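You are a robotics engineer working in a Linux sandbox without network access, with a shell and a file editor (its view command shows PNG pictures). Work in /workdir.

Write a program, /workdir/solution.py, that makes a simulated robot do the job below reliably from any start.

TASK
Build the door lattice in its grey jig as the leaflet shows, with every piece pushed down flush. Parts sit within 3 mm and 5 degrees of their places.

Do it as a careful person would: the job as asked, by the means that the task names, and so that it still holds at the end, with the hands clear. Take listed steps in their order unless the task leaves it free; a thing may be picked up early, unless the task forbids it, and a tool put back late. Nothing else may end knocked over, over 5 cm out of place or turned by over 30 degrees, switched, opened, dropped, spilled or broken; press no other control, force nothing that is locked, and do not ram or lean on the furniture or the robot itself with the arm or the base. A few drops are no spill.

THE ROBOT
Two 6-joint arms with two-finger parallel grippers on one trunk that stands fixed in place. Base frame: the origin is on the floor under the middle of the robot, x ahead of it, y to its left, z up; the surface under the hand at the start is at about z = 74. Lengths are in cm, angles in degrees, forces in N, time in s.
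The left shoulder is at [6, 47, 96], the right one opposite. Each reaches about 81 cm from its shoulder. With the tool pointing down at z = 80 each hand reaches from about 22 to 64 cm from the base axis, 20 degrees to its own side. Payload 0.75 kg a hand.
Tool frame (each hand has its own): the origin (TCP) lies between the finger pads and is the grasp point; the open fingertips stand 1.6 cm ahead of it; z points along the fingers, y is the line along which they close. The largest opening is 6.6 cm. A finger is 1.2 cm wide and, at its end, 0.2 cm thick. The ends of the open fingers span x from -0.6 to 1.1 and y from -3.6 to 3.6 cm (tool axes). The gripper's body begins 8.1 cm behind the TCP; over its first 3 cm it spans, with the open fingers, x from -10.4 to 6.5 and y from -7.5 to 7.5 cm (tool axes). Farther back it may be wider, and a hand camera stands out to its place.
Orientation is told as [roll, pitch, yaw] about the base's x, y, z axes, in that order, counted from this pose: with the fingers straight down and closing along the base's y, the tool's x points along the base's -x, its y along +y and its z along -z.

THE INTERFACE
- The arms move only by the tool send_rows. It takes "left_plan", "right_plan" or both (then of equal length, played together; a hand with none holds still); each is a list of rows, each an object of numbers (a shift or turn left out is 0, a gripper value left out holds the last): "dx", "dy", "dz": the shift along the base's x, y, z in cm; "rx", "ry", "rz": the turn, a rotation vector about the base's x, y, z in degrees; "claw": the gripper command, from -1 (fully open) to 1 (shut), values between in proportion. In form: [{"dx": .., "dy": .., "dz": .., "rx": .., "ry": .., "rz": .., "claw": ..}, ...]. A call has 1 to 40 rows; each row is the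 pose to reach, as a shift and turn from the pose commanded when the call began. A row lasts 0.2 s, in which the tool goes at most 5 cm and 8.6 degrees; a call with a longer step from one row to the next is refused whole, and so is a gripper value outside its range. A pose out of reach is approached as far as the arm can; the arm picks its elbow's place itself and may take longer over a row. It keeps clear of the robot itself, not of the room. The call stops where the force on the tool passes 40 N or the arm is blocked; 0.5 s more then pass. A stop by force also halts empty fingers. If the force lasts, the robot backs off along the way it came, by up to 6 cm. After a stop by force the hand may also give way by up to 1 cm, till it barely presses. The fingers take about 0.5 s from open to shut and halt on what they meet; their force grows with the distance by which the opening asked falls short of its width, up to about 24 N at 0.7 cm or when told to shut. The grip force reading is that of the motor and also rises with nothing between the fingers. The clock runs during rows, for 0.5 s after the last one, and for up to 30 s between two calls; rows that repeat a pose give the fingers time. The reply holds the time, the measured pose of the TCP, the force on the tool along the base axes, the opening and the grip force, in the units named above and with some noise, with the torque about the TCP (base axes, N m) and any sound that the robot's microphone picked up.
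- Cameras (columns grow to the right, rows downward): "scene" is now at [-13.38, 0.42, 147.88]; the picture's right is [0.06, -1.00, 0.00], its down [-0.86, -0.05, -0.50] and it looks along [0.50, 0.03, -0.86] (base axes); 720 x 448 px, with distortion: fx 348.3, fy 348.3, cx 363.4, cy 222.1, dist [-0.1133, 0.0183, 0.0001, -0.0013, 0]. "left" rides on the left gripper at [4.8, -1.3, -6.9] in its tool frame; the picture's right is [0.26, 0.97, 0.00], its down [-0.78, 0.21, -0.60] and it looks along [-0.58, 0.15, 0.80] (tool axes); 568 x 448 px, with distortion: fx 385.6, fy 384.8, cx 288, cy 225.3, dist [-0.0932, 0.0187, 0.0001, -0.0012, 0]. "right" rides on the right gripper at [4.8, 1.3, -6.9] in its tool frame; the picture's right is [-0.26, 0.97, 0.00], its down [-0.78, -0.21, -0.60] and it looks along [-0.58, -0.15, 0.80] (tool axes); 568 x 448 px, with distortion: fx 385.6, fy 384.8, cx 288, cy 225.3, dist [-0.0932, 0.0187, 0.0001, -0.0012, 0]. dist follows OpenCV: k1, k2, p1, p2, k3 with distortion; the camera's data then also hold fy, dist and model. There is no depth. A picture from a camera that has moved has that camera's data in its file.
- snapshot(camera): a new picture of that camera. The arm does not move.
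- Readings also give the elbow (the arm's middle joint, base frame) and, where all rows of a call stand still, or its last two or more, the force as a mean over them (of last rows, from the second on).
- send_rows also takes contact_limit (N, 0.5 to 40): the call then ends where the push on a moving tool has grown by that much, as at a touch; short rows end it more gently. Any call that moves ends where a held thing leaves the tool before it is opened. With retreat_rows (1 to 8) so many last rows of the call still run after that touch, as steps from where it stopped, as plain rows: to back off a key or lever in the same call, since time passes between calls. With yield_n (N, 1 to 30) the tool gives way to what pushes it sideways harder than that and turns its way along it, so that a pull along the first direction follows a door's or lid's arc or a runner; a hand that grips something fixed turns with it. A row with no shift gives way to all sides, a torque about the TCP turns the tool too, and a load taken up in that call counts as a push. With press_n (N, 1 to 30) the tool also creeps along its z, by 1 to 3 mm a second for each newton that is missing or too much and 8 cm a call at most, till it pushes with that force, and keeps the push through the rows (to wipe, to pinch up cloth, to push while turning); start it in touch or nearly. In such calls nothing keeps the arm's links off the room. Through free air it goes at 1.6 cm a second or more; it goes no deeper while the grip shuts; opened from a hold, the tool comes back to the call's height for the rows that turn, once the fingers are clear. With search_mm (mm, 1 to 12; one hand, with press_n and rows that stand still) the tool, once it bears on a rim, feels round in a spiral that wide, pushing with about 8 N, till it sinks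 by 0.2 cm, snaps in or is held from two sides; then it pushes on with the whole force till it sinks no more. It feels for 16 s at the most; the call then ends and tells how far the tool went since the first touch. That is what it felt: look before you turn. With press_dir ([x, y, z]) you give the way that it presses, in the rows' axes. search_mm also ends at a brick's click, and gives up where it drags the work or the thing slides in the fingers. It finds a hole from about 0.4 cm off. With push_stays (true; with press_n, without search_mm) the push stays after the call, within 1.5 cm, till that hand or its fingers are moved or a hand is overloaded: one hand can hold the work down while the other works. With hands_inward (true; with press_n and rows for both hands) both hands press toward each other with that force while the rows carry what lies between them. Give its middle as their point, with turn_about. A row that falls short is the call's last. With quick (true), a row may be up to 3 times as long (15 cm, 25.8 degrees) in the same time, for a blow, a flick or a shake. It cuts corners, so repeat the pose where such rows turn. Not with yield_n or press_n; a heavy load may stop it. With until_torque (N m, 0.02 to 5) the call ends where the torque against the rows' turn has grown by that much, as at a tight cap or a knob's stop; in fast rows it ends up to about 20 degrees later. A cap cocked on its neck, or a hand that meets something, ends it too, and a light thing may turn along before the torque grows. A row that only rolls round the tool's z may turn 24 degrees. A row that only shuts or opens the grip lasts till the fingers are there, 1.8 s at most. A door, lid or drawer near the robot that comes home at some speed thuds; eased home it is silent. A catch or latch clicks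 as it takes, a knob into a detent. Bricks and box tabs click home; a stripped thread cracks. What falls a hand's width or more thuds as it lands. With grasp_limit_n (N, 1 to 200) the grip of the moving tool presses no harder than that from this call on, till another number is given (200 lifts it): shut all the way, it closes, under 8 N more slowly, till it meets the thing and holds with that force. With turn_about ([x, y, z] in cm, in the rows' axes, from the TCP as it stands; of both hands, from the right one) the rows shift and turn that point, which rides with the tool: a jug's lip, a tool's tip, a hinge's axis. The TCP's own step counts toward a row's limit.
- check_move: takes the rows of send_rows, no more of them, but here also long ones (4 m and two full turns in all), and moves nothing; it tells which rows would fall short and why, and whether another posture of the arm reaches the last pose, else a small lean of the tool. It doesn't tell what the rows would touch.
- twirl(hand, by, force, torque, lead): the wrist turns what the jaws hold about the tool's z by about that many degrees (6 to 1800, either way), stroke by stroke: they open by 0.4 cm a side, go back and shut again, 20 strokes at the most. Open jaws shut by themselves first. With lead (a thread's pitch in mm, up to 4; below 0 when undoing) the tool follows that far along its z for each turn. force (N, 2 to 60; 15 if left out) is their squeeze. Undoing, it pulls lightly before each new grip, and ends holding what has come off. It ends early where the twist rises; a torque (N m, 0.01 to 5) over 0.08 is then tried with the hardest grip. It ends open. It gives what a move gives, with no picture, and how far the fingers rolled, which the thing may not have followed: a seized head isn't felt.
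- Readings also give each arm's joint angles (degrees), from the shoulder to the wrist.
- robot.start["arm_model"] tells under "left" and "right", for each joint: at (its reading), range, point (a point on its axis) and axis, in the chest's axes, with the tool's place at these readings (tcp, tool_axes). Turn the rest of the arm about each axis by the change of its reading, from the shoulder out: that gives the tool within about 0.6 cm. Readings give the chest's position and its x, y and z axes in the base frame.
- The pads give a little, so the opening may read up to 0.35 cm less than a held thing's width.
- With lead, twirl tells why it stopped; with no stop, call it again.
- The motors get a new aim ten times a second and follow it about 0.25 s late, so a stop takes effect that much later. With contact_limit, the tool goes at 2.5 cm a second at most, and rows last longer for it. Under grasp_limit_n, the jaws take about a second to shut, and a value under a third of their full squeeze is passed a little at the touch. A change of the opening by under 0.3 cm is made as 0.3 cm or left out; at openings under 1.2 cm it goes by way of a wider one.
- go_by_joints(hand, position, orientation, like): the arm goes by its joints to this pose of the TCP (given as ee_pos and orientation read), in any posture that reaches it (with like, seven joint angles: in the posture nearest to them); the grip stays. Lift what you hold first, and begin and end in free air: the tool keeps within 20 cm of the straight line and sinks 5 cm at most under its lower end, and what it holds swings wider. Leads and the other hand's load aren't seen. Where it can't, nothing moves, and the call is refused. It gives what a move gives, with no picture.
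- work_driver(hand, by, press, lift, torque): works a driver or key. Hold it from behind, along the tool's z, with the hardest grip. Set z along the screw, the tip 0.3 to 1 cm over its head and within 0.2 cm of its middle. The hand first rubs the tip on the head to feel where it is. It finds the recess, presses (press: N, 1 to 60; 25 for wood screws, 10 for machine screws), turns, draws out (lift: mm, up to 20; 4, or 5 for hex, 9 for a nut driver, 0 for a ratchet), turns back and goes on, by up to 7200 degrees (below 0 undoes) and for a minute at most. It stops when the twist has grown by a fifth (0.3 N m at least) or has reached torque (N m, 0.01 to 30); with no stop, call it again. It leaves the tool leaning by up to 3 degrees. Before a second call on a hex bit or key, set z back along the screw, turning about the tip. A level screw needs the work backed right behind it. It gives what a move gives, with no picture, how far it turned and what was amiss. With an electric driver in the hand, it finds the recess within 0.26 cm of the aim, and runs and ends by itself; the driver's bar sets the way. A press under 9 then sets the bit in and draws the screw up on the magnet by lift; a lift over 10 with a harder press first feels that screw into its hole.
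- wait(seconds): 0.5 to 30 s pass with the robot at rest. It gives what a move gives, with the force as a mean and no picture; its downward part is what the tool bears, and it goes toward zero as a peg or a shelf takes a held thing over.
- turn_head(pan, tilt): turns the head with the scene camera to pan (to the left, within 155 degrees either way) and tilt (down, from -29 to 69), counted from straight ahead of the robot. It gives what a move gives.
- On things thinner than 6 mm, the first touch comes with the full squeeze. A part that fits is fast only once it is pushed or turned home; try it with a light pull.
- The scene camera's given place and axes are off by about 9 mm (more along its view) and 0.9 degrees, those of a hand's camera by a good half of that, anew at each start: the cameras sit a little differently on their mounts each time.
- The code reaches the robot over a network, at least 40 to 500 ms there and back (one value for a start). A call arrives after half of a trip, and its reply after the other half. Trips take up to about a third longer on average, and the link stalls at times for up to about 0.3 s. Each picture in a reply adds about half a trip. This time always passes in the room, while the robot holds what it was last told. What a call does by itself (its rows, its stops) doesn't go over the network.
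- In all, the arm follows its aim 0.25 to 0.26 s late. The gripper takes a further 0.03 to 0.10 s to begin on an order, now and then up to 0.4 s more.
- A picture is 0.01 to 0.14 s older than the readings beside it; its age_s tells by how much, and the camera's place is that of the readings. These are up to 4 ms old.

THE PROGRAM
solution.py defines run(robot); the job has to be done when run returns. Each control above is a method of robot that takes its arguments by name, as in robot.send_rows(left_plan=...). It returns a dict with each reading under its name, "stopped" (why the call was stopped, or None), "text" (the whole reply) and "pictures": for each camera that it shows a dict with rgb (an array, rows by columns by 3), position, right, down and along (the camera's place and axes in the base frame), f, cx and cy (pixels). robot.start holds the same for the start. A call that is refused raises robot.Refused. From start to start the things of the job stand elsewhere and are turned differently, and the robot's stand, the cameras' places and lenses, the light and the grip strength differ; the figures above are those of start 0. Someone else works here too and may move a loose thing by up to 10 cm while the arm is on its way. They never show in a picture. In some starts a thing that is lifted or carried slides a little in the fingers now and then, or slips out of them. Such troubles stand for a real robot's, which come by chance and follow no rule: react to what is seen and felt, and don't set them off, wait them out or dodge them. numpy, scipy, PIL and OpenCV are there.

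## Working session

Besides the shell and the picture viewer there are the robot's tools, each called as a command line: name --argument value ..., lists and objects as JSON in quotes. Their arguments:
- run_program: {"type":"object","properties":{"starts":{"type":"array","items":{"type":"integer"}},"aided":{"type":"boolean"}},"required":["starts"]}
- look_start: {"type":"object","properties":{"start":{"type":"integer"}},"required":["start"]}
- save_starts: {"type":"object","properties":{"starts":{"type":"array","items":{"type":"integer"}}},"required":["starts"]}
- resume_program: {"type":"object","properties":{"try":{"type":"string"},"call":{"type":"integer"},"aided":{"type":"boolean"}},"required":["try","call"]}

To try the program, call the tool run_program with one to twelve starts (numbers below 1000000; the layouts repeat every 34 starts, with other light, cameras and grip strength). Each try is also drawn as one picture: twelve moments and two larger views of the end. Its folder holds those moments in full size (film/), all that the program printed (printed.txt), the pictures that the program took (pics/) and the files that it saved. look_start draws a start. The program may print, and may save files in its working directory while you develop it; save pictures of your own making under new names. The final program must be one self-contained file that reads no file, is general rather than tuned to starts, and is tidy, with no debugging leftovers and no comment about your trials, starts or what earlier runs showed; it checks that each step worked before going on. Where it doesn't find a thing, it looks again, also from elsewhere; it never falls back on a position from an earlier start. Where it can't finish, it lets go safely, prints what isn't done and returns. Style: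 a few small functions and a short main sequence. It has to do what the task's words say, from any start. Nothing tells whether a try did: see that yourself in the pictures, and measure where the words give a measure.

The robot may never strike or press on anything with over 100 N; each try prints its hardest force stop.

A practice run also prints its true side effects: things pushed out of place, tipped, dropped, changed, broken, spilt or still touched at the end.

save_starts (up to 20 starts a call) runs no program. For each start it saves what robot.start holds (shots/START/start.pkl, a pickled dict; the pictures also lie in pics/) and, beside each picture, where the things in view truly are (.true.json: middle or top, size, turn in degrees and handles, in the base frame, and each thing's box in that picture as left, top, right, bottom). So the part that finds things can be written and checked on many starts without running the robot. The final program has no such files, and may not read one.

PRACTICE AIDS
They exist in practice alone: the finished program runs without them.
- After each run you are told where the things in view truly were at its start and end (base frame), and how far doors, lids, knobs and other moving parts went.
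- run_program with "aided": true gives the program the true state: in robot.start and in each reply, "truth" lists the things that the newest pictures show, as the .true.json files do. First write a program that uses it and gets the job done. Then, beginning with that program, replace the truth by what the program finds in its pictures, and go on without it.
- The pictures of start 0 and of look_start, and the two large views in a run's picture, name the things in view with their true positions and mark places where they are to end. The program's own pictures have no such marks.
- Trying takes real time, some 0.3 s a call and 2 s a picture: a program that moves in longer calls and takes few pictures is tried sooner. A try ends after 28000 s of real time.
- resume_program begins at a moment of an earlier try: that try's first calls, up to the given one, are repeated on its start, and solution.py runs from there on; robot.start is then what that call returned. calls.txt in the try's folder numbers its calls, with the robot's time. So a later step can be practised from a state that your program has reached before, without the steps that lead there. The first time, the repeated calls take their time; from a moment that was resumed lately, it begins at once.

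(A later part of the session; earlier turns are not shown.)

run_program --starts '[0,1,2,3,4,5,6,7]'

```text
start 0: the program ran to its end; ended at 2005 s after 955 calls; force stops 0; side effects: none; picture: runs/032_start0/film.png
truly, at the start (base frame, cm): 
truly, at the end (base frame, cm): 
-0.04]
    look right 0.71 [ 0.02 -0.01 -0.03 -0.07  0.03 -0.13]
    measure bar 5 0.9 [ 0.02 -0.01  0.67  2.84  0.45  0.01] [ 0.02 10.19  0.57  2.84  0.45  0.01]
      # 64 call 896
   push bar 5 left [-10.2   0.    0.8] [0. 0. 0.] 27
      settle [0.   0.03 0.14]
      press 2 [-0.03  0.05  0.62]
      press 9 [-0.07  0.08  0.17]
      press 16 [-0.06  0.04  0.14]
      press 27 [-0.04  0.01  0.17]
      press 27 [-0.05  0.04  0.16]
    look left 0.69 [ 0.03  0.11  0.05  0.05 -0.   -0.05]
    look right 0.69 [ 0.   -0.    0.01 -0.03  0.04  0.06]
    measure bar 5 0.91 [ 0.02 -0.02  0.69  2.49 -1.31 -0.11] [ 0.02 10.18  0.59  2.49 -1.31 -0.11]
      # 65 call 911
bar 5 left (1.5, 0.0, 180, 20, 1.2) True 2.3
    look left 0.67 [ 0.03  0.09  0.08  0.04  0.05 -0.01]
    measure bar 5 0.92 [ 0.02 -0.01 -0.03  1.08 -0.06  0.06] [ 0.03 10.18  0.56  3.57 -1.37 -0.04]
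      # 66 call 915
      settle [-0.12  0.01 -0.02]
      gripped 1.12 [ 0.04 -0.05  0.1  -0.07  0.23 -0.18]
POINT bar 5 held++++ 921
    look right 0.38 [ 0.02  0.02 -0.02 -0.05 -0.01  0.01]
    look left 0.61 [ 0.03  0.03 -0.02  0.08 -0.02  0.03]
    measure bar 5 0.77 [ 0.01 -0.03  0.02 -0.4  -0.31  0.2 ] [  -0.09   10.56    2.87   -0.85    1.46 -179.92]
      # 67 call 927
      settle [-0.12  0.21 -0.21]
      settle [-0.1   0.18 -0.13]
      settle [-0.04 -0.07 -0.  ]
      go up=1.75 down=3.0 -> [ 0.17  0.    1.53 -0.1  -0.23 -0.17] 1.54
      go up=1.39 down=3.0 -> [ 0.04 -0.04  1.43 -0.18  0.07 -0.22] 1.43
      go up=1.28 down=3.0 -> [-0.04 -0.05  1.33  0.09  0.07 -0.02] 1.33
      go up=1.18 down=3.0 -> [-0.04 -0.06  1.13 -0.01 -0.14  0.11] 1.13
      go along=[ 0.2 -0.2  0. ] aside=[0. 0. 0.] ahead=[ 1. -1.  0.] left=[0. 0. 0.] -> [-0.02 -0.02  1.01 -0.09  0.08 -0.34] 1.01
      go up=0.86 down=3.0 -> [-0.04 -0.04  0.93 -0.    0.07 -0.17] 0.93
      go along=[ 0.2 -0.2  0. ] aside=[0. 0. 0.] ahead=[ 1. -1.  0.] left=[0. 0. 0.] -> [-0.04 -0.08  0.81 -0.1  -0.03 -0.04] 0.81
      go up=0.81 ahead=0 left=0 down=0 -> [-0.04 -0.08  0.82  0.18  0.27  0.08] 0.81
      go up=0.9 aside=[ 0.    0.4  -0.4   0.35 -0.35  0.  ] swing=[0.  0.  0.  0.2 0.2 0. ] -> [ 0.11 -0.12  0.94 -0.28  0.08 -0.25] 0.94
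    look left 0.73 [ 0.01  0.11  0.03  0.08  0.1  -0.03]
    look right 0.78 [ 0.03 -0.01 -0.03 -0.07 -0.04 -0.01]
    measure bar 5 0.9 [ 0.    0.03  0.63 -0.49 -0.07 -0.04] [ 0.   10.23  0.53 -0.49 -0.07 -0.04]
      # 68 call 949
GAVE UP bar 5 does not go in
BAD ['bar 5 does not go in'] calls 955

start 1: the program ran to its end; ended at 1371 s after 666 calls; force stops 0; side effects: none; picture: runs/032_start1/film.png
truly, at the start (base frame, cm): 
truly, at the end (base frame, cm): 
.  0.  0.2 0.2 0. ] -> [-0.01 -0.04  0.95 -0.2   0.14 -0.42] 0.95
    look left 0.67 [ 0.01  0.07 -0.   -0.01  0.02  0.03]
    look right 0.63 [-0.02 -0.07  0.04 -0.09 -0.04  0.07]
    measure bar 5 0.91 [ 0.07  0.16  1.06  0.98  0.63 -0.64] [ 0.07 10.36  0.96  0.98  0.63 -0.64]
      # 41 call 619
bar 5 left (1.5, 0.0, 180, 20, 1.2) True 2.4
    look left 0.56 [-0.02  0.04  0.04 -0.03  0.04  0.11]
    measure bar 5 0.92 [-0.01 -0.   -0.01  0.64  0.11 -0.12] [ 0.06 10.36  0.94  1.62  0.73 -0.76]
      # 42 call 623
      settle [ 0.04 -0.    0.07]
      gripped 1.13 [-0.14  0.05 -0.07 -0.01 -0.29  0.11]
POINT bar 5 held++++++++ 629
    look right 0.37 [ 0.04  0.05 -0.04 -0.06 -0.1  -0.01]
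    look left 0.59 [ 0.03  0.02 -0.05  0.09  0.07  0.11]
    measure bar 5 0.7 [ 0.08 -0.02  0.07 -0.84 -0.2   0.05] [ -0.17  10.24   2.92   0.35  -1.75 179.96]
      # 43 call 635
      settle [0.13 0.17 0.14]
      settle [ 0.02  0.13 -0.04]
      go up=1.71 down=3.0 -> [ 0.06 -0.1   1.5  -0.11 -0.17 -0.01] 1.51
      go up=1.36 down=3.0 -> [-0.   -0.09  1.17 -0.11 -0.17  0.  ] 1.17
      go up=1.02 down=3.0 -> [-0.09 -0.1   1.14 -0.15  0.24 -0.07] 1.14
      go up=0.99 down=3.0 -> [-0.08 -0.1   1.14 -0.15  0.24 -0.07] 1.14
      go along=[ 0.2 -0.2  0. ] aside=[0. 0. 0.] ahead=[ 1. -1.  0.] left=[0. 0. 0.] -> [-0.05 -0.09  1.14 -0.01 -0.16 -0.13] 1.14
      go up=0.99 down=3.0 -> [-0.09 -0.09  1.13  0.06  0.06 -0.15] 1.13
      go along=[ 0.2 -0.2  0. ] aside=[0. 0. 0.] ahead=[ 1.5 -1.5  0. ] left=[0. 0. 0.] -> [-0.08 -0.08  1.12 -0.39 -0.1  -0.2 ] 1.13
      go up=0.98 down=3.0 -> [-0.07 -0.08  1.13 -0.12  0.04 -0.18] 1.13
      go along=[ 0.2 -0.2  0. ] aside=[0. 0. 0.] ahead=[ 2. -2.  0.] left=[0. 0. 0.] -> [-0.08 -0.07  1.12 -0.12  0.04 -0.19] 1.12
      go up=0.97 down=3.0 -> [-0.08 -0.08  1.11 -0.14  0.14 -0.18] 1.11
      go along=[ 0.2 -0.2  0. ] aside=[0. 0. 0.] ahead=[ 2.2 -2.2  0. ] left=[0. 0. 0.] -> [-0.1  -0.06  1.11  0.03  0.26 -0.14] 1.11
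      go up=1.11 ahead=0 left=0 down=0 -> [-0.01 -0.11  1.32 -0.23  0.02  0.04] 1.32
      go up=0.9 aside=[ 0.    0.4  -0.4   0.35 -0.35  0.  ] swing=[0.  0.  0.  0.2 0.2 0. ] -> [ 0.   -0.07  0.91 -0.02 -0.04 -0.31] 0.91
    look left 0.7 [-0.02  0.06 -0.   -0.08  0.04  0.06]
    look right 0.62 [ 0.06  0.07 -0.04  0.04 -0.07 -0.  ]
    measure bar 5 0.87 [ 0.01  0.13  1.04  0.71  1.11 -0.74] [ 0.01 10.33  0.94  0.71  1.11 -0.74]
      # 44 call 660
GAVE UP bar 5 does not go in
BAD ['bar 5 does not go in'] calls 666

start 2: the program ran to its end; ended at 672 s after 353 calls; force stops 0; side effects: none; picture: runs/032_start2/film.png
truly, at the start (base frame, cm): 
truly, at the end (base frame, cm): 
2  0.04  0.01 -0.06  0.12  0.04]
    look right 0.71 [ 0.05  0.    0.03  0.05 -0.17 -0.01]
    measure bar 2 0.65 [-0.21  0.06  0.13  1.4   0.33 -0.56] [  3.32   0.09   3.13   1.23  -0.57 -90.52]
      # 23 call 279
    look left 0.85 [-0.02  0.08  0.03 -0.07  0.04 -0.09]
    look right 0.97 [-0.02  0.   -0.07  0.14  0.    0.1 ]
    measure bar 2 0.82 [ 0.15  0.03 -0.05  0.62 -0.57 -0.06] [-19.18  -0.15   3.01   0.13  -1.05 -90.02]
      # 24 call 286
      settle [-0.08 -0.12  0.02]
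      go up=-0.15 -> [-0.03  0.04  0.13 -0.2   0.21 -0.28] 0.1
bar 2 right (8.0, 0.0, 180, 34, 0.6) True 6.3
    look right 0.89 [-0.02  0.02 -0.02  0.05  0.01  0.01]
    measure bar 2 1.0 [-0.05 -0.   -0.02 -0.15  0.04 -0.13] [-19.     0.05  -1.32  -0.09   0.15 -90.13]
      # 25 call 295
      settle [ 0.04 -0.06  0.08]
      gripped 0.51 [ 0.04 -0.13 -0.11  0.13  0.02  0.05]
POINT bar 2 held+++++++ 301
    look left 0.74 [-0.02  0.03  0.01 -0.09  0.11  0.05]
    look right 0.71 [ 0.06 -0.    0.03  0.05 -0.2  -0.05]
    measure bar 2 0.65 [-0.21  0.04  0.14  2.09  0.39 -0.48] [  3.4   -0.12   3.09   1.97  -1.33 -90.62]
      # 26 call 307
    look left 0.83 [-0.02  0.08  0.04 -0.07  0.04 -0.1 ]
    look right 0.98 [-0.01  0.   -0.06  0.1  -0.01  0.11]
    measure bar 2 0.79 [ 0.15  0.04 -0.03 -0.18 -0.55 -0.09] [-19.17  -0.2    3.05  -0.31  -0.26 -89.82]
      # 27 call 314
      settle [-0.19  0.05 -0.04]
      settle [ 0.1  -0.05  0.05]
      go up=-0.15 -> [-0.12  0.11  0.15  0.1   0.23 -0.1 ] 0.12
bar 2 right (8.0, 0.0, 180, 34, 0.6) True 6.3
    look right 0.89 [-0.02 -0.   -0.04  0.02  0.05  0.05]
    measure bar 2 0.99 [-0.11  0.02 -0.02 -0.15  0.03  0.22] [-18.98   0.11  -1.32  -0.09   0.14 -89.78]
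      # 28 call 324
      settle [-0.07 -0.07 -0.1 ]
      gripped 0.51 [-0.08 -0.14 -0.06  0.35 -0.05 -0.07]
POINT bar 2 held++++++++ 330
    look left 0.75 [-0.04  0.04  0.01 -0.03  0.13  0.04]
    look right 0.7 [ 0.06  0.01  0.03  0.07 -0.13 -0.05]
    measure bar 2 0.67 [-0.15  0.03  0.15  2.31  0.31 -0.46] [  3.32   0.02   3.07   2.    -1.51 -90.32]
      # 29 call 336
    look left 0.87 [-0.02  0.08  0.05 -0.03  0.02 -0.07]
    look right 0.99 [-0.01 -0.01 -0.06  0.12  0.01  0.09]
    measure bar 2 0.83 [ 0.16  0.04 -0.04  0.42 -0.55 -0.17] [-19.    -0.09   3.11   0.05  -0.76 -90.41]
      # 30 call 343
      settle [ 0.07 -0.1   0.06]
      go up=-0.15 -> [-0.08  0.11  0.18  0.09  0.34 -0.2 ] 0.13
GAVE UP bar 2 does not go in
BAD ['bar 2 does not go in'] calls 353

start 3: the program ran to its end; ended at 2990 s after 1494 calls; force stops 0; side effects: none; picture: runs/032_start3/film.png
truly, at the start (base frame, cm): 
truly, at the end (base frame, cm): frame bar middle [66.5, -3.0, 76.0], turned -90.0 degrees; lattice strip middle [59.6, -3.0, 76.0], turned -90.0 degrees; lattice strip middle [53.0, -3.0, 76.0], turned -90.0 degrees; frame bar middle [46.1, -3.0, 76.0], turned -90.0 degrees; frame bar middle [56.3, 7.2, 76.0], turned 0.0 degrees; lattice strip middle [56.3, 0.3, 76.0], turned 0.0 degrees; lattice strip middle [56.3, -6.3, 76.1], turned -180.0 degrees; frame bar middle [56.3, -13.2, 76.1], turned -180.0 degrees; diagonal brace middle [62.8, 3.6, 76.0], turned 46.0 degrees; diagonal brace middle [62.8, 3.6, 76.0], turned 135.0 degrees; diagonal brace middle [62.8, -9.6, 76.0], turned -46.0 degrees; diagonal brace middle [62.9, -9.6, 76.0], turned 45.0 degrees; diagonal brace middle [49.7, 3.6, 76.1], turned 135.0 degrees; diagonal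 brace middle [49.7, 3.6, 76.0], turned 45.0 degrees; diagonal brace middle [49.7, -9.6, 76.0], turned 45.0 degrees; diagonal brace middle [49.7, -9.6, 76.0], turned -45.0 degrees
0.98 [-0.02 -0.    0.   -4.12 -0.03  0.06] [10.2  -0.02 -0.1  -3.21 -3.26 90.02]
      # 139 call 1490
    measure bar 2 1.0 [ 0.02 -0.02  0.   -3.76  0.03 -0.06] [ 3.32  0.02 -0.1  -2.97 -2.93 89.91]
      # 140 call 1490
    measure bar 3 1.0 [-0.01 -0.01  0.01 -2.22  0.02  0.16] [-3.29 -0.01 -0.09 -1.76 -1.73 90.15]
      # 141 call 1490
    measure bar 4 0.88 [ 0.    0.04  0.03  2.8  -0.19  0.09] [-10.24   0.    -0.07   2.34   2.05  90.07]
      # 142 call 1490
    measure bar 5 0.97 [-0.02  0.01 -0.05  1.75 -0.07  0.06] [-0.02 10.21 -0.06  1.75 -0.07  0.06]
      # 143 call 1490
    measure bar 6 0.98 [-0.01  0.01  0.03  2.09 -0.11  0.  ] [-0.01  3.31 -0.06  2.09 -0.11  0.  ]
      # 144 call 1490
    measure bar 7 0.99 [ 0.    0.01  0.03  0.19 -0.15  0.03] [ 0.   -3.29 -0.07  0.19 -0.15  0.03]
      # 145 call 1490
    measure bar 8 0.97 [ 0.01 -0.    0.    1.13 -0.22 -0.02] [  0.01 -10.2   -0.08   1.13  -0.22  -0.02]
      # 146 call 1490
    measure strip 1 0.97 [ 0.   -0.02 -0.02 -1.85  0.    0.28] [ 6.61  6.59 -0.12 -1.76 -0.73 45.27]
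      # 147 call 1490
    measure strip 2 0.93 [ 0.01  0.01 -0.03  2.71  0.22 -0.45] [  6.62  -6.6   -0.11   2.66  -0.86 -45.44]
      # 148 call 1490
    measure strip 3 0.75 [ 0.01 -0.02 -0.   -3.32 -0.13  0.44] [ -6.59   6.62  -0.01  -1.46  -3.98 135.39]
      # 149 call 1490
    measure strip 4 0.78 [-0.01  0.03 -0.01  2.34 -0.07 -0.25] [  -6.57   -6.61   -0.11    1.06   -2.8  -135.22]
      # 150 call 1490
    measure strip 5 0.93 [-0.02  0.06  0.08  0.3  -0.23  0.05] [  6.57   6.55   0.01   0.41   0.24 135.05]
      # 151 call 1490
    measure strip 6 0.9 [ 0.02 -0.02  0.01 -4.88 -0.28  0.04] [ 6.63 -6.6  -0.09 -4.52 -2.19 45.01]
      # 152 call 1490
    measure strip 7 0.85 [0.02 0.02 0.01 1.8  0.28 0.11] [  -6.6     6.57   -0.03    1.2    -1.99 -134.88]
      # 153 call 1490
    measure strip 8 0.81 [-0.    0.03 -0.01 -0.48  0.13  0.29] [ -6.58  -6.58  -0.1   -0.41   0.31 -44.71]
      # 154 call 1490
    measure ring 1 0.89 [-0.01  0.01 -0.   -0.14 -0.49  0.09] [ 6.59 -0.   -0.1   0.06 -0.52 45.09]
      # 155 call 1490
    measure ring 2 0.94 [-0.01  0.05 -0.   -0.35 -0.45  0.39] [-0.04  6.63 -0.08 -0.15 -0.57 45.39]
      # 156 call 1490
    measure ring 3 0.92 [-0.02 -0.03 -0.02 -0.26 -0.36  0.18] [ 0.01 -6.64 -0.12 -0.1  -0.44 45.18]
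      # 157 call 1490
    measure ring 4 0.88 [-0.01 -0.   -0.   -0.24 -0.41 -0.09] [-6.6  -0.01 -0.09 -0.06 -0.49 44.91]
      # 158 call 1490
RISEN []
BAD [] calls 1494

start 4: the program ran to its end; ended at 3191 s after 1766 calls; force stops 0; side effects: none; picture: runs/032_start4/film.png
truly, at the start (base frame, cm): 
truly, at the end (base frame, cm): frame bar middle [66.5, -3.0, 76.0], turned -90.0 degrees; lattice strip middle [59.6, -3.0, 76.0], turned -90.0 degrees; lattice strip middle [53.0, -3.0, 76.0], turned -90.0 degrees; frame bar middle [46.1, -3.0, 76.0], turned -90.0 degrees; frame bar middle [56.3, 7.2, 76.0], turned 0.0 degrees; lattice strip middle [56.3, 0.3, 76.0], turned 0.0 degrees; lattice strip middle [56.3, -6.3, 76.1], turned 180.0 degrees; frame bar middle [56.3, -13.2, 76.1], turned 180.0 degrees; diagonal brace middle [62.9, 3.6, 76.0], turned 45.0 degrees; diagonal brace middle [62.9, 3.6, 76.0], turned 135.0 degrees; diagonal brace middle [62.8, -9.6, 76.0], turned -45.0 degrees; diagonal brace middle [62.8, -9.6, 76.1], turned 45.0 degrees; diagonal brace middle [49.7, 3.6, 76.0], turned 135.0 degrees; diagonal brace middle [49.7, 3.6, 76.0], turned 45.0 degrees; diagonal brace middle [49.7, -9.6, 76.0], turned 45.0 degrees; diagonal brace middle [49.7, -9.6, 76.0], turned -45.0 degrees
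0.   -0.04  0.   -3.15  0.02  0.01] [10.24  0.   -0.1  -2.49 -2.46 89.98]
      # 152 call 1762
    measure bar 2 0.99 [ 0.01 -0.02  0.02 -4.46 -0.09  0.07] [ 3.32  0.01 -0.08 -3.43 -3.57 90.02]
      # 153 call 1762
    measure bar 3 1.0 [-0.   -0.01  0.02 -4.16 -0.07 -0.  ] [-3.29 -0.   -0.08 -3.21 -3.33 89.96]
      # 154 call 1762
    measure bar 4 0.93 [ 0.01  0.04  0.02  2.34 -0.26  0.22] [-10.24   0.01  -0.07   2.05   1.63  90.21]
      # 155 call 1762
    measure bar 5 0.98 [-0.    0.02 -0.09  2.98 -0.05 -0.03] [-0.   10.22 -0.06  2.98 -0.05 -0.03]
      # 156 call 1762
    measure bar 6 0.98 [-0.01  0.04  0.03  2.74 -0.09 -0.06] [-0.01  3.34 -0.06  2.74 -0.09 -0.06]
      # 157 call 1762
    measure bar 7 0.99 [ 0.    0.02  0.02  2.22 -0.15 -0.03] [ 0.   -3.28 -0.06  2.22 -0.15 -0.03]
      # 158 call 1762
    measure bar 8 0.98 [-0.   -0.01  0.02 -1.83 -0.11 -0.04] [ -0.   -10.21  -0.07  -1.83  -0.11  -0.04]
      # 159 call 1762
    measure strip 1 0.93 [ 0.02 -0.02 -0.03 -1.29 -0.07  0.1 ] [ 6.63  6.6  -0.1  -1.2  -0.57 45.1 ]
      # 160 call 1762
    measure strip 2 0.95 [-0.01  0.01 -0.02  3.06  0.02  0.03] [  6.6   -6.59  -0.1    2.91  -1.19 -44.96]
      # 161 call 1762
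    measure strip 3 0.78 [ 0.02 -0.02 -0.01 -2.87 -0.5   0.25] [ -6.6    6.63  -0.06  -0.81  -3.62 135.21]
      # 162 call 1762
    measure strip 4 0.78 [-0.01  0.03 -0.03  2.57  0.03  0.07] [  -6.58   -6.62   -0.11    1.28   -3.01 -134.9 ]
      # 163 call 1762
    measure strip 5 0.98 [-0.01  0.03  0.01 -0.74  0.09 -0.34] [  6.58   6.57  -0.08  -0.47  -0.82 134.66]
      # 164 call 1762
    measure strip 6 0.84 [ 0.01  0.03  0.09 -1.06  0.28 -0.47] [ 6.59 -6.57  0.07 -1.11 -0.15 44.53]
      # 165 call 1762
    measure strip 7 0.85 [-0.01  0.01  0.01  3.95  0.07  0.2 ] [  -6.58    6.6    -0.06    2.     -4.62 -134.73]
      # 166 call 1762
    measure strip 8 0.8 [ 0.01  0.01 -0.    1.21  0.1  -0.18] [ -6.58  -6.6   -0.1    1.19  -0.38 -45.18]
      # 167 call 1762
    measure ring 1 0.91 [ 0.02 -0.01 -0.   -0.22 -0.68  0.06] [ 6.62  0.01 -0.1   0.06 -0.73 45.05]
      # 168 call 1762
    measure ring 2 0.97 [ 0.    0.01  0.   -0.21 -0.49  0.15] [-0.01  6.61 -0.07 -0.   -0.55 45.15]
      # 169 call 1762
    measure ring 3 0.95 [-0.   -0.01 -0.   -0.37 -0.48  0.11] [ 0.   -6.6  -0.1  -0.17 -0.6  45.11]
      # 170 call 1762
    measure ring 4 0.91 [-0.03  0.01 -0.01 -0.24 -0.46 -0.02] [-6.63 -0.02 -0.08 -0.04 -0.53 44.98]
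      # 171 call 1762
RISEN []
BAD [] calls 1766

start 5: the program ran to its end; ended at 543 s after 212 calls; force stops 0; side effects: none; picture: runs/032_start5/film.png
truly, at the start (base frame, cm): 
truly, at the end (base frame, cm): 
]
    seek bar 1 -28.2 -4.0 0.62 [-27.95  -3.27  -1.14   0.87  -1.89  89.23]
    measure bar 1 0.98 [ 0.65  0.22 -0.25  1.87  2.08 -2.92] [-28.17  -4.12  -1.42   0.77   1.22  86.33]
      # 7 call 162
bar 1 right (11.3, 0.4, 90, 30, 0.96) True 13.9
    look right 0.0 [-0. -0.  0. -0.  0. -0.]
    measure bar 1 0.0 [ 0.  0.  0. -0.  0.  0.] [-28.17  -4.12  -1.42   0.77   1.22  86.33]
      # 8 call 166
    look left 0.74 [ 0.01  0.04 -0.   -0.16  0.1  -0.03]
    look right 0.0 [ 0. -0. -0. -0.  0. -0.]
    seek bar 1 -28.2 -4.1 0.62 [-27.96  -3.24  -1.1    1.35  -1.7   89.45]
    measure bar 1 0.98 [ 0.64  0.22 -0.26  1.77  2.15 -3.13] [-28.19  -4.09  -1.39   1.1    1.4   86.35]
      # 9 call 172
bar 1 right (11.3, 0.4, 90, 30, 0.96) True 13.9
    look right 0.0 [-0.  0. -0.  0. -0. -0.]
    measure bar 1 0.0 [ 0.  0.  0.  0.  0. -0.] [-28.19  -4.09  -1.39   1.1    1.4   86.35]
      # 10 call 176
    look left 0.77 [ 0.    0.04 -0.   -0.13  0.05 -0.01]
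    look right 0.0 [-0. -0. -0.  0. -0. -0.]
    seek bar 1 -28.2 -4.1 0.62 [-27.87  -3.2   -1.24   1.21  -2.64  89.88]
    measure bar 1 0.97 [ 0.55  0.3  -0.15  2.05  2.84 -3.64] [-28.17  -4.14  -1.44   0.67   1.23  86.28]
      # 11 call 182
bar 1 right (11.3, 0.4, 90, 30, 0.96) True 13.9
    look right 0.0 [ 0.  0. -0. -0.  0.  0.]
    measure bar 1 0.0 [ 0.  0.  0. -0. -0.  0.] [-28.17  -4.14  -1.44   0.67   1.23  86.28]
      # 12 call 186
    look left 0.75 [ 0.01  0.04 -0.   -0.17  0.09 -0.05]
    look right 0.0 [ 0. -0.  0. -0. -0.  0.]
    seek bar 1 -28.2 -4.1 0.62 [-27.78  -3.4   -1.32   0.67   2.   -91.21]
    measure bar 1 0.98 [ 2.24 -0.37 -0.08 -0.57 -1.98 -2.5 ] [-28.17  -4.13  -1.42  -1.41   0.93 -93.69]
      # 13 call 192
bar 1 right (11.3, 0.4, 90, 30, 0.96) True 13.9
    look right 0.0 [ 0.  0.  0.  0. -0.  0.]
    measure bar 1 0.0 [ 0.  0.  0. -0. -0. -0.] [-28.17  -4.13  -1.42  -1.41   0.93 -93.69]
      # 14 call 196
    look left 0.77 [ 0.    0.04 -0.   -0.11  0.03  0.  ]
    look right 0.0 [-0. -0. -0. -0. -0.  0.]
    seek bar 1 -28.2 -4.1 0.62 [-27.94  -3.    -1.1    2.35  -2.4   90.18]
    measure bar 1 0.98 [ 0.35  0.25 -0.26  1.32  3.35 -3.92] [-28.18  -4.13  -1.43   0.83   1.34  86.31]
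      # 15 call 202
bar 1 right (11.3, 0.4, 90, 30, 0.96) True 13.9
    look right 0.0 [ 0.  0.  0. -0. -0.  0.]
    measure bar 1 0.0 [ 0.  0.  0.  0. -0.  0.] [-28.18  -4.13  -1.43   0.83   1.34  86.31]
      # 16 call 206
GAVE UP bar 1 does not go in
BAD ['bar 1 does not go in'] calls 212

start 6: the program ran to its end; ended at 619 s after 343 calls; force stops 0; side effects: none; picture: runs/032_start6/film.png
truly, at the start (base frame, cm): 
truly, at the end (base frame, cm): 
eld++++++ 264
    look left 0.76 [-0.01  0.04 -0.02 -0.14  0.06  0.06]
    look right 0.68 [ 0.06 -0.05  0.    0.06 -0.27 -0.03]
    measure bar 2 0.69 [-0.3   0.07  0.18  2.74  0.69 -0.64] [  3.41   0.17   3.29   2.66  -1.58 -90.52]
      # 23 call 270
    look left 0.75 [ 0.02  0.08 -0.01 -0.1   0.01 -0.06]
    look right 0.98 [ 0.03 -0.08 -0.12  0.16 -0.04  0.16]
    measure bar 2 0.8 [ 0.19 -0.07 -0.07 -0.25 -0.61  0.1 ] [-19.1   -0.28   3.04  -0.32  -0.35 -89.8 ]
      # 24 call 277
      settle [0.04 0.06 0.06]
      go up=-0.15 -> [-0.11  0.04  0.11  0.07  0.28  0.12] 0.08
bar 2 right (8.0, 0.0, 180, 38, 0.6) True 6.7
    look right 0.89 [-0.05 -0.04 -0.11  0.09  0.07  0.04]
    measure bar 2 1.0 [-0.1  -0.05 -0.03 -0.25  0.02  0.33] [-19.05   0.1   -1.33  -0.18   0.21 -89.67]
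      # 25 call 286
      settle [-0.12 -0.04 -0.07]
      gripped 0.5 [ 0.1  -0.1   0.05  0.33  0.07  0.03]
POINT bar 2 held+++++++ 292
    look left 0.76 [-0.01  0.03  0.01 -0.1   0.05  0.11]
    look right 0.7 [ 0.07 -0.04  0.01  0.06 -0.26 -0.03]
    measure bar 2 0.69 [-0.29  0.03  0.21  2.34  0.83 -0.46] [  3.42   0.17   3.2    2.32  -1.04 -90.17]
      # 26 call 298
    look left 0.77 [ 0.01  0.07 -0.01 -0.1  -0.04 -0.05]
    look right 0.94 [ 0.02 -0.05 -0.12  0.16 -0.    0.11]
    measure bar 2 0.83 [ 0.2  -0.04 -0.06  0.06 -0.73  0.04] [-18.92  -0.21   3.05  -0.28  -0.52 -89.86]
      # 27 call 305
      settle [-0.06 -0.05  0.1 ]
      go up=-0.15 -> [ 0.07  0.13  0.12 -0.03  0.19  0.03] 0.09
bar 2 right (8.0, 0.0, 180, 38, 0.6) True 6.7
    look right 0.89 [-0.03 -0.02 -0.11  0.06  0.04  0.04]
    measure bar 2 0.99 [ 0.1   0.07 -0.03 -0.21  0.01  0.03] [-18.93  -0.1   -1.33  -0.16   0.18 -89.97]
      # 28 call 314
      settle [-0.01 -0.02  0.12]
      gripped 0.5 [ 0.03 -0.03 -0.05  0.19  0.25  0.08]
POINT bar 2 held++++++++ 320
    look left 0.76 [-0.02  0.04 -0.03 -0.11  0.05  0.08]
    look right 0.73 [ 0.05 -0.   -0.    0.08 -0.19 -0.06]
    measure bar 2 0.71 [-0.27  0.03  0.21  2.41  0.75 -0.38] [  3.61  -0.16   3.3    2.52  -1.36 -90.45]
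      # 29 call 326
    look left 0.76 [ 0.01  0.08 -0.02 -0.03 -0.01 -0.06]
    look right 0.95 [ 0.   -0.05 -0.11  0.15 -0.03  0.11]
    measure bar 2 0.81 [ 0.21 -0.02 -0.1   0.09 -0.75 -0.09] [-19.05  -0.25   3.11  -0.24  -0.55 -89.76]
      # 30 call 333
      settle [-0.09 -0.04 -0.04]
      go up=-0.15 -> [-0.01  0.06  0.09 -0.16  0.1  -0.03] 0.08
GAVE UP bar 2 does not go in
BAD ['bar 2 does not go in'] calls 343

start 7: the program ran to its end; ended at 1833 s after 949 calls; force stops 0; side effects: none; picture: runs/032_start7/film.png
truly, at the start (base frame, cm): 
truly, at the end (base frame, cm): 
 press 16 [ 0.04 -0.12  0.06]
    look left 0.8 [ 0.07  0.02  0.06  0.07 -0.13 -0.11]
    look right 0.73 [-0.04 -0.04  0.02  0.12  0.11 -0.07]
    measure bar 5 0.88 [-0.03 -0.    0.4   2.97  0.94  0.01] [-0.03 10.2   0.3   2.97  0.94  0.01]
      # 62 call 889
   push bar 5 left [-10.2   0.    0.8] [0. 0. 0.] 24
      settle [ 0.05 -0.07  0.17]
      settle [-0.02  0.12 -0.16]
      settle [ 0.   -0.11  0.01]
      press 2 [ 0.01 -0.06  0.36]
      press 9 [-0.11  0.02  0.14]
      press 16 [-0.09  0.02  0.11]
      press 24 [-0.11  0.02  0.12]
      press 24 [-0.1   0.02  0.11]
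    look left 0.75 [ 0.07  0.01  0.04  0.15 -0.12 -0.05]
    look right 0.69 [-0.06  0.02 -0.    0.14  0.1   0.07]
    measure bar 5 0.85 [-0.07 -0.01  0.46  3.39 -0.18 -0.07] [-0.07 10.19  0.36  3.39 -0.18 -0.07]
      # 63 call 906
bar 5 left (1.5, 0.0, 180, 20, 1.2) True 2.3
    look left 0.67 [ 0.08  0.02  0.05  0.06 -0.14 -0.05]
    measure bar 5 0.92 [ 0.07 -0.02 -0.04  0.91 -0.04 -0.  ] [-0.   10.17  0.32  4.3  -0.23 -0.08]
      # 64 call 910
      settle [ 0.04 -0.09  0.05]
      gripped 1.12 [ 0.08  0.07  0.07  0.05 -0.01  0.14]
POINT bar 5 held++++ 916
    look right 0.4 [-0.03 -0.04  0.06 -0.    0.08  0.08]
    look left 0.57 [ 0.03  0.01 -0.02  0.12  0.    0.06]
    measure bar 5 0.73 [-0.08 -0.01  0.12 -2.13 -1.01  0.26] [  -0.06   10.24    2.87   -2.07    3.75 -179.59]
      # 65 call 922
      settle [-0.14 -0.14 -0.41]
      settle [-0.08  0.25 -0.29]
      settle [ 0.13 -0.08  0.17]
      settle [0.11 0.1  0.07]
      go up=1.82 down=3.0 -> [ 0.14 -0.29  1.56 -0.6  -0.63  0.44] 1.58
      go up=1.43 down=3.0 -> [ 0.01 -0.07  1.41 -0.22 -0.23  0.18] 1.41
      go up=1.26 down=3.0 -> [ 0.03 -0.08  1.41 -0.32 -0.23  0.22] 1.42
      go up=1.27 down=3.0 -> [ 0.    0.    1.29 -0.04 -0.13  0.1 ] 1.29
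      go along=[ 0.2 -0.2  0. ] aside=[0. 0. 0.] ahead=[ 1. -1.  0.] left=[0. 0. 0.] -> [-0.02 -0.    0.86 -0.41 -0.33  0.26] 0.87
      go up=0.87 ahead=0 left=0 down=0 -> [ 0.   -0.02  0.6  -0.13 -0.13  0.22] 0.61
      go up=0.9 aside=[ 0.    0.4  -0.4   0.35 -0.35  0.  ] swing=[0.  0.  0.  0.2 0.2 0. ] -> [-0.05 -0.    0.91 -0.32  0.07  0.1 ] 0.91
    look left 0.82 [ 0.02 -0.01  0.02 -0.    0.02 -0.03]
    look right 0.74 [-0.01 -0.08  0.05 -0.02  0.02 -0.2 ]
    measure bar 5 0.86 [  -0.06   -0.03    0.36   -2.24    3.   -179.93] [  -0.06   10.17    0.26   -2.24    3.   -179.93]
      # 66 call 943
GAVE UP bar 5 does not go in
BAD ['bar 5 does not go in'] calls 949
```

View /workdir/runs/032_start3/film.png

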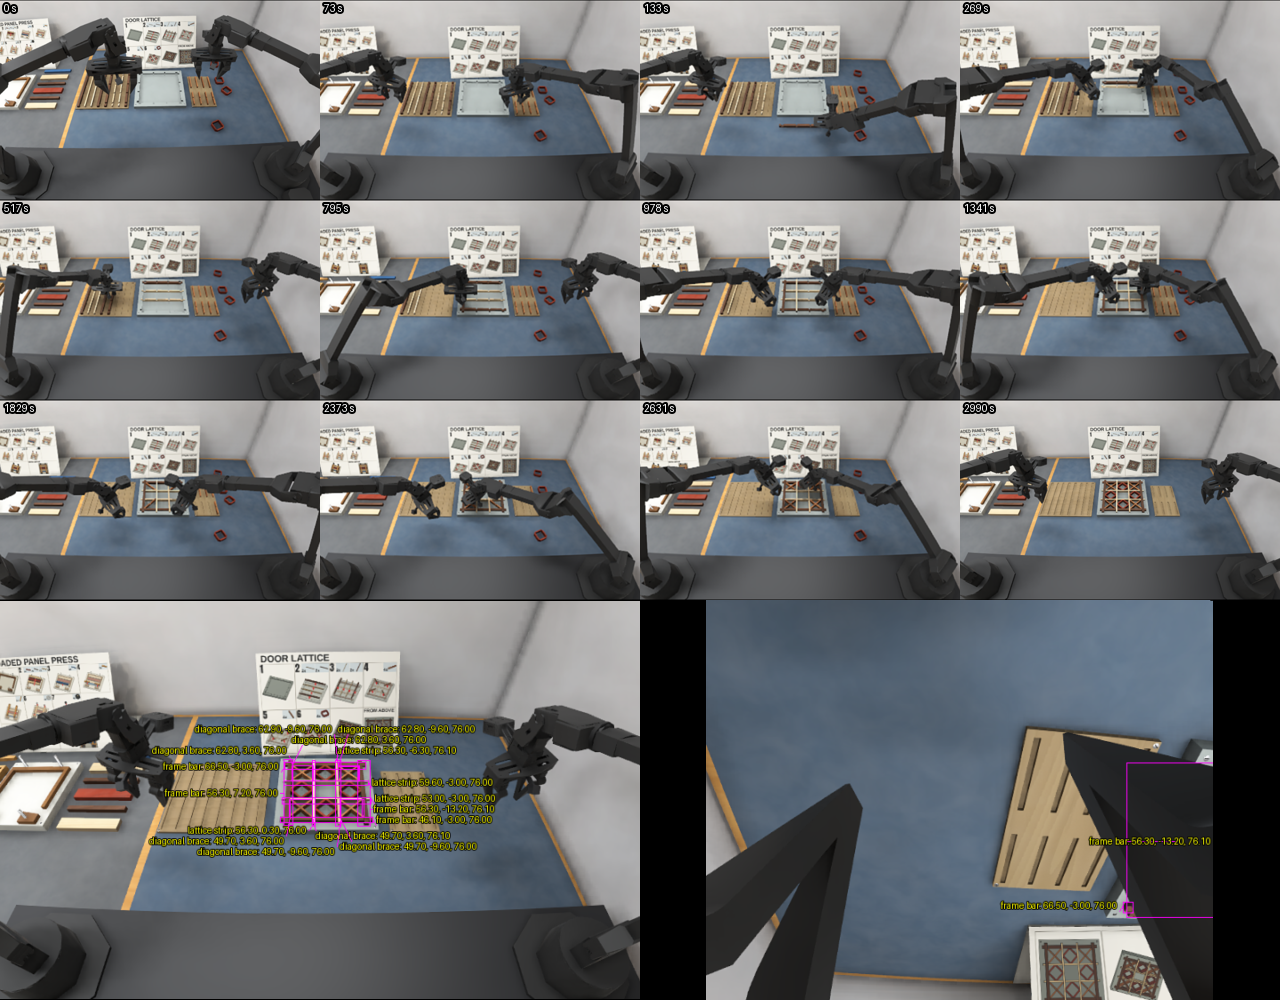

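```bash
cd /workdir; for s in 3 4; do echo == $s; grep -v "look\|settle\|  go \|  # \|press \|measure\|gripped" runs/032_start$s/printed.txt | sed 's/  */ /g' | cut -c1-110; done
```

```text
== 3
POINT cal 44
bar 1 left (0, 0, 0, 10, 1.2) False 18.4
POINT bar 1 held 53
bar 1 right (11.3, 0.4, 90, 34, 0.96) True 14.1
POINT bar 1 held+ 75
POINT bar 1 done 94
bar 2 left (0, 0, 0, 10, 0.6) False 9.5
POINT bar 2 held 104
bar 2 right (8.0, 0.0, 180, 30, 0.6) True 5.4
POINT bar 2 held+ 124
bar 2 right (8.0, 0.0, 180, 30, 0.6) True 5.4
POINT bar 2 held++ 152
POINT bar 2 done 174
bar 3 left (8.0, 0.0, 180, 20, 0.6) True 3.7
POINT bar 3 held 184
bar 3 right (6.7, 0.0, 180, 10, 0.6) True 2.8
POINT bar 3 held+ 219
POINT bar 3 done 241
bar 4 left (0, 0, 0, 20, 1.2) True 2.1
POINT bar 4 held 252
POINT bar 4 done 274
bar 5 left (0, 0, 180, 20, 1.2) True 2.0
POINT bar 5 held 284
 push bar 5 left [0. 0. 0.8] [ -5.24 -19.54 -29.69] 24
 push bar 5 left [10.2 0. 0.8] [-11.51 -42.97 -28.5 ] 24
 push bar 5 left [-10.2 0. 0.8] [0. 0. 0.] 24
 push bar 5 left [10.2 0. 0.8] [-11.51 -42.97 -28.5 ] 27
 push bar 5 left [-10.2 0. 0.8] [0. 0. 0.] 30
bar 5 left (1.5, 0.0, 180, 20, 1.2) True 2.3
POINT bar 5 held+ 401
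 push bar 5 left [0. 0. 0.8] [ -5.24 -19.54 -29.69] 24
POINT bar 5 done 439
bar 6 left (6.7, 0.0, 180, 20, 0.6) True 3.8
POINT bar 6 held 449
 push bar 6 left [0. 0. 0.8] [-11.78 -28.43 -43.95] 24
POINT bar 6 done 486
bar 7 left (0, 0, 0, 10, 0.6) False 6.4
POINT bar 7 held 496
bar 7 right (5.2, 0.0, 180, 10, 0.6) True 2.3
POINT bar 7 held+ 517
bar 7 right (1.5, 0.0, 180, 20, 0.6) True 2.4
POINT bar 7 held++ 558
 push bar 7 right [0. 0. 0.8] [ 5.24 -19.54 29.69] 24
POINT bar 7 done 593
bar 8 left (0, 0, 180, 10, 1.2) False 5.3
POINT bar 8 held 603
bar 8 right (0, 0, 0, 10, 1.2) True 1.3
POINT bar 8 held+ 627
 push bar 8 right [0. 0. 0.8] [ 1.31 -9.94 14.96] 24
POINT bar 8 done 670
strip 1 right (2.7, 0.0, 180, 44, 0.5) True 6.7
POINT strip 1 held 680
 push strip 1 left [2.2 0. 0.8] [-11.51 -42.97 -28.5 ] 24
 push strip 1 left [-2.2 0. 0.8] [-10.47 -39.07 -28.76] 24
 push strip 1 left [2.2 0. 0.8] [-11.51 -42.97 -28.5 ] 24
POINT strip 1 done 748
strip 2 right (2.2, -0.4, -90, 25, 3.89) True 12.9
POINT strip 2 held 760
 push strip 2 right [-0.8 0. 0.8] [ 7.85 -29.31 29.31] 24
POINT strip 2 done 801
strip 3 right (1.0, 0.0, 180, 0, 0.5) False 5.4
POINT strip 3 held 811
strip 3 left (1.0, 0.0, 180, 10, 0.5) True 1.3
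POINT strip 3 held+ 837
 push strip 3 left [0.8 0. 0.8] [ -1.31 -9.94 -14.96] 24
 push strip 3 left [-2.2 0. 0.8] [ -5.24 -19.54 -29.69] 24
 push strip 3 left [2.2 0. 0.8] [ 0. -10. 0.] 24
POINT strip 3 done 930
strip 4 right (1.0, 0.0, 180, 0, 0.5) True 1.0
POINT strip 4 held 940
 push strip 4 right [-0.8 0. 0.8] [0. 0. 0.] 24
POINT strip 4 done 987
strip 5 right (0.0, 0.0, 0, 10, 0.5) False 8.1
POINT strip 5 held 997
strip 5 left (2.7, 0.0, 180, 30, 0.5) True 3.9
POINT strip 5 held+ 1020
 push strip 5 left [-1.43 0. 0.8 ] [-11.51 -42.97 -28.5 ] 24
 push strip 5 left [2.2 0. 0.8] [ -9.16 -34.19 -29.05] 24
POINT strip 5 done 1078
strip 6 right (2.0, 0.0, 180, 20, 0.5) True 2.6
POINT strip 6 held 1090
 push strip 6 right [0. 0. 0.8] [ 7.85 -29.31 29.31] 24
POINT strip 6 done 1133
strip 7 right (0.0, 0.0, 0, 25, 0.5) True 2.1
POINT strip 7 held 1143
 push strip 7 left [0. 0. 0.8] [ -2.62 -9.77 -29.92] 24
POINT strip 7 done 1213
strip 8 right (0.0, 0.0, 0, 0, 0.5) True 1.3
POINT strip 8 held 1224
 push strip 8 right [0. 0. 0.8] [0. 0. 0.] 24
POINT strip 8 done 1271
 seek ring 1 0.0 -35.0 0.92 [ -2.07 -37.19 -1.13 2.85 1.3 24.99]
ring 1 right (0, 0, -90, 41, 5.0) True 4.5
POINT ring 1 held 1287
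POINT ring 1 done 1309
 seek ring 2 0.0 -35.0 0.89 [ 6. -34.91 -1.09 1.24 3.18 6.83]
 seek ring 2 6.0 -34.9 0.92 [ 6.05 -34.95 -1.14 0.83 2.74 5.65]
ring 2 right (0, 0, 90, 38, 5.0) True 4.1
ring 2: ring 2 is not in the fingers
 seek ring 2 5.9 -35.2 0.86 [ 20.91 -35.39 -1. 1.23 5.17 -5.51]
 seek ring 2 20.9 -35.4 0.9 [ 21.16 -35.48 -1.1 2.7 4.2 -13.46]
ring 2 right (0.0, 1.3, -90, 41, 5.0) True 5.9
POINT ring 2 held 1354
POINT ring 2 done 1381
 seek ring 3 0.0 -35.0 0.73 [ 3.81 -44.15 -1.14 3.36 3.33 4.34]
 seek ring 3 3.8 -44.2 0.89 [ 3.77 -44.05 -1.11 3.82 2.9 -0.69]
ring 3 right (0, 0, 90, 10, 5.0) True 1.1
POINT ring 3 held 1402
POINT ring 3 done 1426
 seek ring 4 0.0 -35.0 0.34 [-24.18 -27.48 -2.12 1.32 -4.79 28.17]
 seek ring 4 14 -33 0.24 [ 33.34 -33.14 0.41 0.09 0.68 1.27]
 seek ring 4 -18 -28 0.85 [-24.48 -26.84 -1.19 0.01 0.71 22.61]
 seek ring 4 -24.5 -26.8 0.92 [-24.45 -26.86 -1.13 -0.34 0.3 26.69]
ring 4 right (0, 0, 90, 10, 5.0) True 1.7
POINT ring 4 held 1460
POINT ring 4 done 1484
RISEN []
BAD [] calls 1494
== 4
POINT cal 44
bar 1 left (0, 0, 0, 10, 1.2) False 18.5
POINT bar 1 held 53
bar 1 right (11.3, 0.4, 90, 34, 0.96) True 14.3
POINT bar 1 held+ 77
POINT bar 1 done 101
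bar 2 left (0, 0, 180, 10, 0.6) False 9.8
POINT bar 2 held 112
bar 2 right (8.0, 0.0, 180, 30, 0.6) True 5.7
POINT bar 2 held+ 132
bar 2 right (8.0, 0.0, 180, 30, 0.6) True 5.7
POINT bar 2 held++ 160
bar 2 right (8.0, 0.0, 180, 44, 0.6) True 8.5
POINT bar 2 held+++ 193
POINT bar 2 done 215
bar 3 left (8.0, 0.0, 180, 20, 0.6) True 3.6
POINT bar 3 held 225
POINT bar 3 done 250
bar 4 left (0, 0, 0, 20, 1.2) True 2.1
POINT bar 4 held 260
POINT bar 4 done 285
bar 5 left (0, 0, 180, 20, 1.2) True 2.1
POINT bar 5 held 295
 push bar 5 left [0. 0. 0.8] [ -5.24 -19.54 -29.69] 24
 push bar 5 left [-10.2 0. 0.8] [0. 0. 0.] 24
 push bar 5 left [10.2 0. 0.8] [-11.51 -42.97 -28.5 ] 24
 push bar 5 left [-10.2 0. 0.8] [0. 0. 0.] 27
 push bar 5 left [10.2 0. 0.8] [-11.51 -42.97 -28.5 ] 24
 push bar 5 left [-10.2 0. 0.8] [0. 0. 0.] 27
 push bar 5 left [10.2 0. 0.8] [-11.51 -42.97 -28.5 ] 24
 push bar 5 left [10.2 0. 0.8] [-11.51 -42.97 -28.5 ] 27
 push bar 5 left [-10.2 0. 0.8] [0. 0. 0.] 30
bar 5 left (1.5, 0.0, 180, 20, 1.2) True 2.4
POINT bar 5 held+ 485
 push bar 5 left [0. 0. 0.8] [ -5.24 -19.54 -29.69] 24
 push bar 5 left [10.2 0. 0.8] [-11.51 -42.97 -28.5 ] 27
 push bar 5 left [-10.2 0. 0.8] [0. 0. 0.] 30
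 push bar 5 left [10.2 0. 0.8] [-11.51 -42.97 -28.5 ] 24
 push bar 5 left [-10.2 0. 0.8] [0. 0. 0.] 27
 push bar 5 left [10.2 0. 0.8] [-11.51 -42.97 -28.5 ] 30
bar 5 left (1.5, 0.0, 180, 20, 1.2) True 2.4
POINT bar 5 held++ 622
 push bar 5 left [0. 0. 0.8] [ -5.24 -19.54 -29.69] 24
POINT bar 5 done 664
bar 6 left (8.0, 0.0, 180, 20, 0.6) True 4.0
POINT bar 6 held 674
bar 6 left (8.0, 0.0, 180, 20, 0.6) True 3.7
POINT bar 6 held+ 716
 push bar 6 left [0. 0. 0.8] [-13.74 -33.16 -43.56] 24
POINT bar 6 done 757
bar 7 left (0, 0, 180, 10, 0.6) False 6.4
POINT bar 7 held 767
bar 7 right (5.2, 0.0, 180, 10, 0.6) True 2.3
POINT bar 7 held+ 787
 push bar 7 right [0. 0. 0.8] [ 5.24 -19.54 29.69] 24
POINT bar 7 done 835
bar 8 left (0, 0, 180, 10, 1.2) False 5.3
POINT bar 8 held 845
bar 8 right (0, 0, 0, 10, 1.2) True 1.3
bar 8: bar 8 is not in the fingers
 seek bar 8 -19.1 -0.2 0.98 [-28.15 3.03 -0.77 0.98 -1.41 89.75]
 seek bar 8 -28.2 3.0 0.97 [-27.88 3.71 -1.1 -0.38 1.61 88.91]
bar 8 right (0, 0, 0, 10, 1.2) True 1.2
POINT bar 8 held+ 895
 push bar 8 right [0. 0. 0.8] [ 1.31 -9.94 14.96] 24
POINT bar 8 done 932
strip 1 right (2.7, 0.0, 180, 44, 0.5) True 7.2
POINT strip 1 held 942
 push strip 1 left [0.8 0. 0.8] [-11.51 -42.97 -28.5 ] 24
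 push strip 1 left [-2.2 0. 0.8] [-11.51 -42.97 -28.5 ] 24
 push strip 1 left [2.2 0. 0.8] [-11.51 -42.97 -28.5 ] 24
POINT strip 1 done 1015
strip 2 right (2.2, -0.4, -90, 30, 3.89) True 12.9
POINT strip 2 held 1025
 push strip 2 right [-0.8 0. 0.8] [ 7.85 -29.31 29.31] 24
POINT strip 2 done 1068
strip 3 right (1.0, 0.0, 180, 0, 0.5) False 5.4
POINT strip 3 held 1080
strip 3 left (1.0, 0.0, 180, 10, 0.5) True 1.3
POINT strip 3 held+ 1100
 push strip 3 left [-2.2 0. 0.8] [ -5.24 -19.54 -29.69] 24
 push strip 3 left [2.2 0. 0.8] [ 0. -10. 0.] 24
 push strip 3 left [-2.2 0. 0.8] [ -5.24 -19.54 -29.69] 24
 push strip 3 left [2.2 0. 0.8] [ 0. -10. 0.] 24
POINT strip 3 done 1192
strip 4 right (1.0, 0.0, 180, 0, 0.5) True 1.0
POINT strip 4 held 1202
 push strip 4 right [-0.8 0. 0.8] [0. 0. 0.] 24
POINT strip 4 done 1252
strip 5 right (0.0, 0.0, 0, 10, 0.5) False 8.1
POINT strip 5 held 1262
strip 5 left (2.7, 0.0, 180, 30, 0.5) True 3.9
POINT strip 5 held+ 1283
 push strip 5 left [0. 0. 0.8] [-11.51 -42.97 -28.5 ] 24
 push strip 5 left [-1.43 0. 0.8 ] [-11.51 -42.97 -28.5 ] 24
POINT strip 5 done 1371
strip 6 right (1.4, 0.0, 180, 25, 0.5) True 2.7
POINT strip 6 held 1381
 push strip 6 right [2.2 0. 0.8] [ 10.47 -39.07 28.76] 24
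 push strip 6 right [-2.2 0. 0.8] [ 6.54 -24.42 29.52] 24
POINT strip 6 done 1438
strip 7 right (0.0, 0.0, 0, 25, 0.5) True 2.1
POINT strip 7 held 1448
 push strip 7 left [0. 0. 0.8] [ -2.62 -9.77 -29.92] 24
POINT strip 7 done 1493
strip 8 right (0.0, 0.0, 0, 0, 0.5) True 1.4
POINT strip 8 held 1503
 push strip 8 right [0. 0. 0.8] [0. 0. 0.] 24
POINT strip 8 done 1549
 seek ring 1 0.0 -35.0 0.95 [-10.89 -36.28 -1.15 1.67 0.24 -18.18]
 seek ring 1 -10.9 -36.3 0.95 [-10.91 -36.26 -1.09 1.18 2.24 -25.15]
ring 1 right (0, 0, 90, 41, 5.0) True 4.8
POINT ring 1 held 1571
 push ring 1 right [0. 0. 0.8] [ 17.26 -41.67 42.72] 24
POINT ring 1 done 1613
 seek ring 2 0.0 -35.0 0.9 [ 5.38 -38.28 -1.13 1.32 3.32 20.78]
 seek ring 2 5.4 -38.3 0.9 [ 5.38 -38.33 -1.2 2.23 4.45 21.72]
ring 2 right (0, 0, 90, 38, 5.0) True 4.1
POINT ring 2 held 1635
POINT ring 2 done 1659
 seek ring 3 0.0 -35.0 0.72 [ 19.52 -33.53 -1.29 1.41 6.87 8.94]
 seek ring 3 19.5 -33.5 0.9 [ 19.19 -33.55 -1.13 4.92 4.16 9.5 ]
ring 3 right (0, 0, 90, 34, 5.0) True 3.5
POINT ring 3 held 1681
POINT ring 3 done 1710
 seek ring 4 0.0 -35.0 0.58 [-25.11 -26.44 -2.32 1.93 4.49 5.44]
 seek ring 4 -25.1 -26.4 0.91 [-24.86 -24.84 -1.07 0.33 -0.46 9.23]
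ring 4 right (0, 0, 90, 10, 5.0) True 1.7
POINT ring 4 held 1732
POINT ring 4 done 1756
RISEN []
BAD [] calls 1766
```

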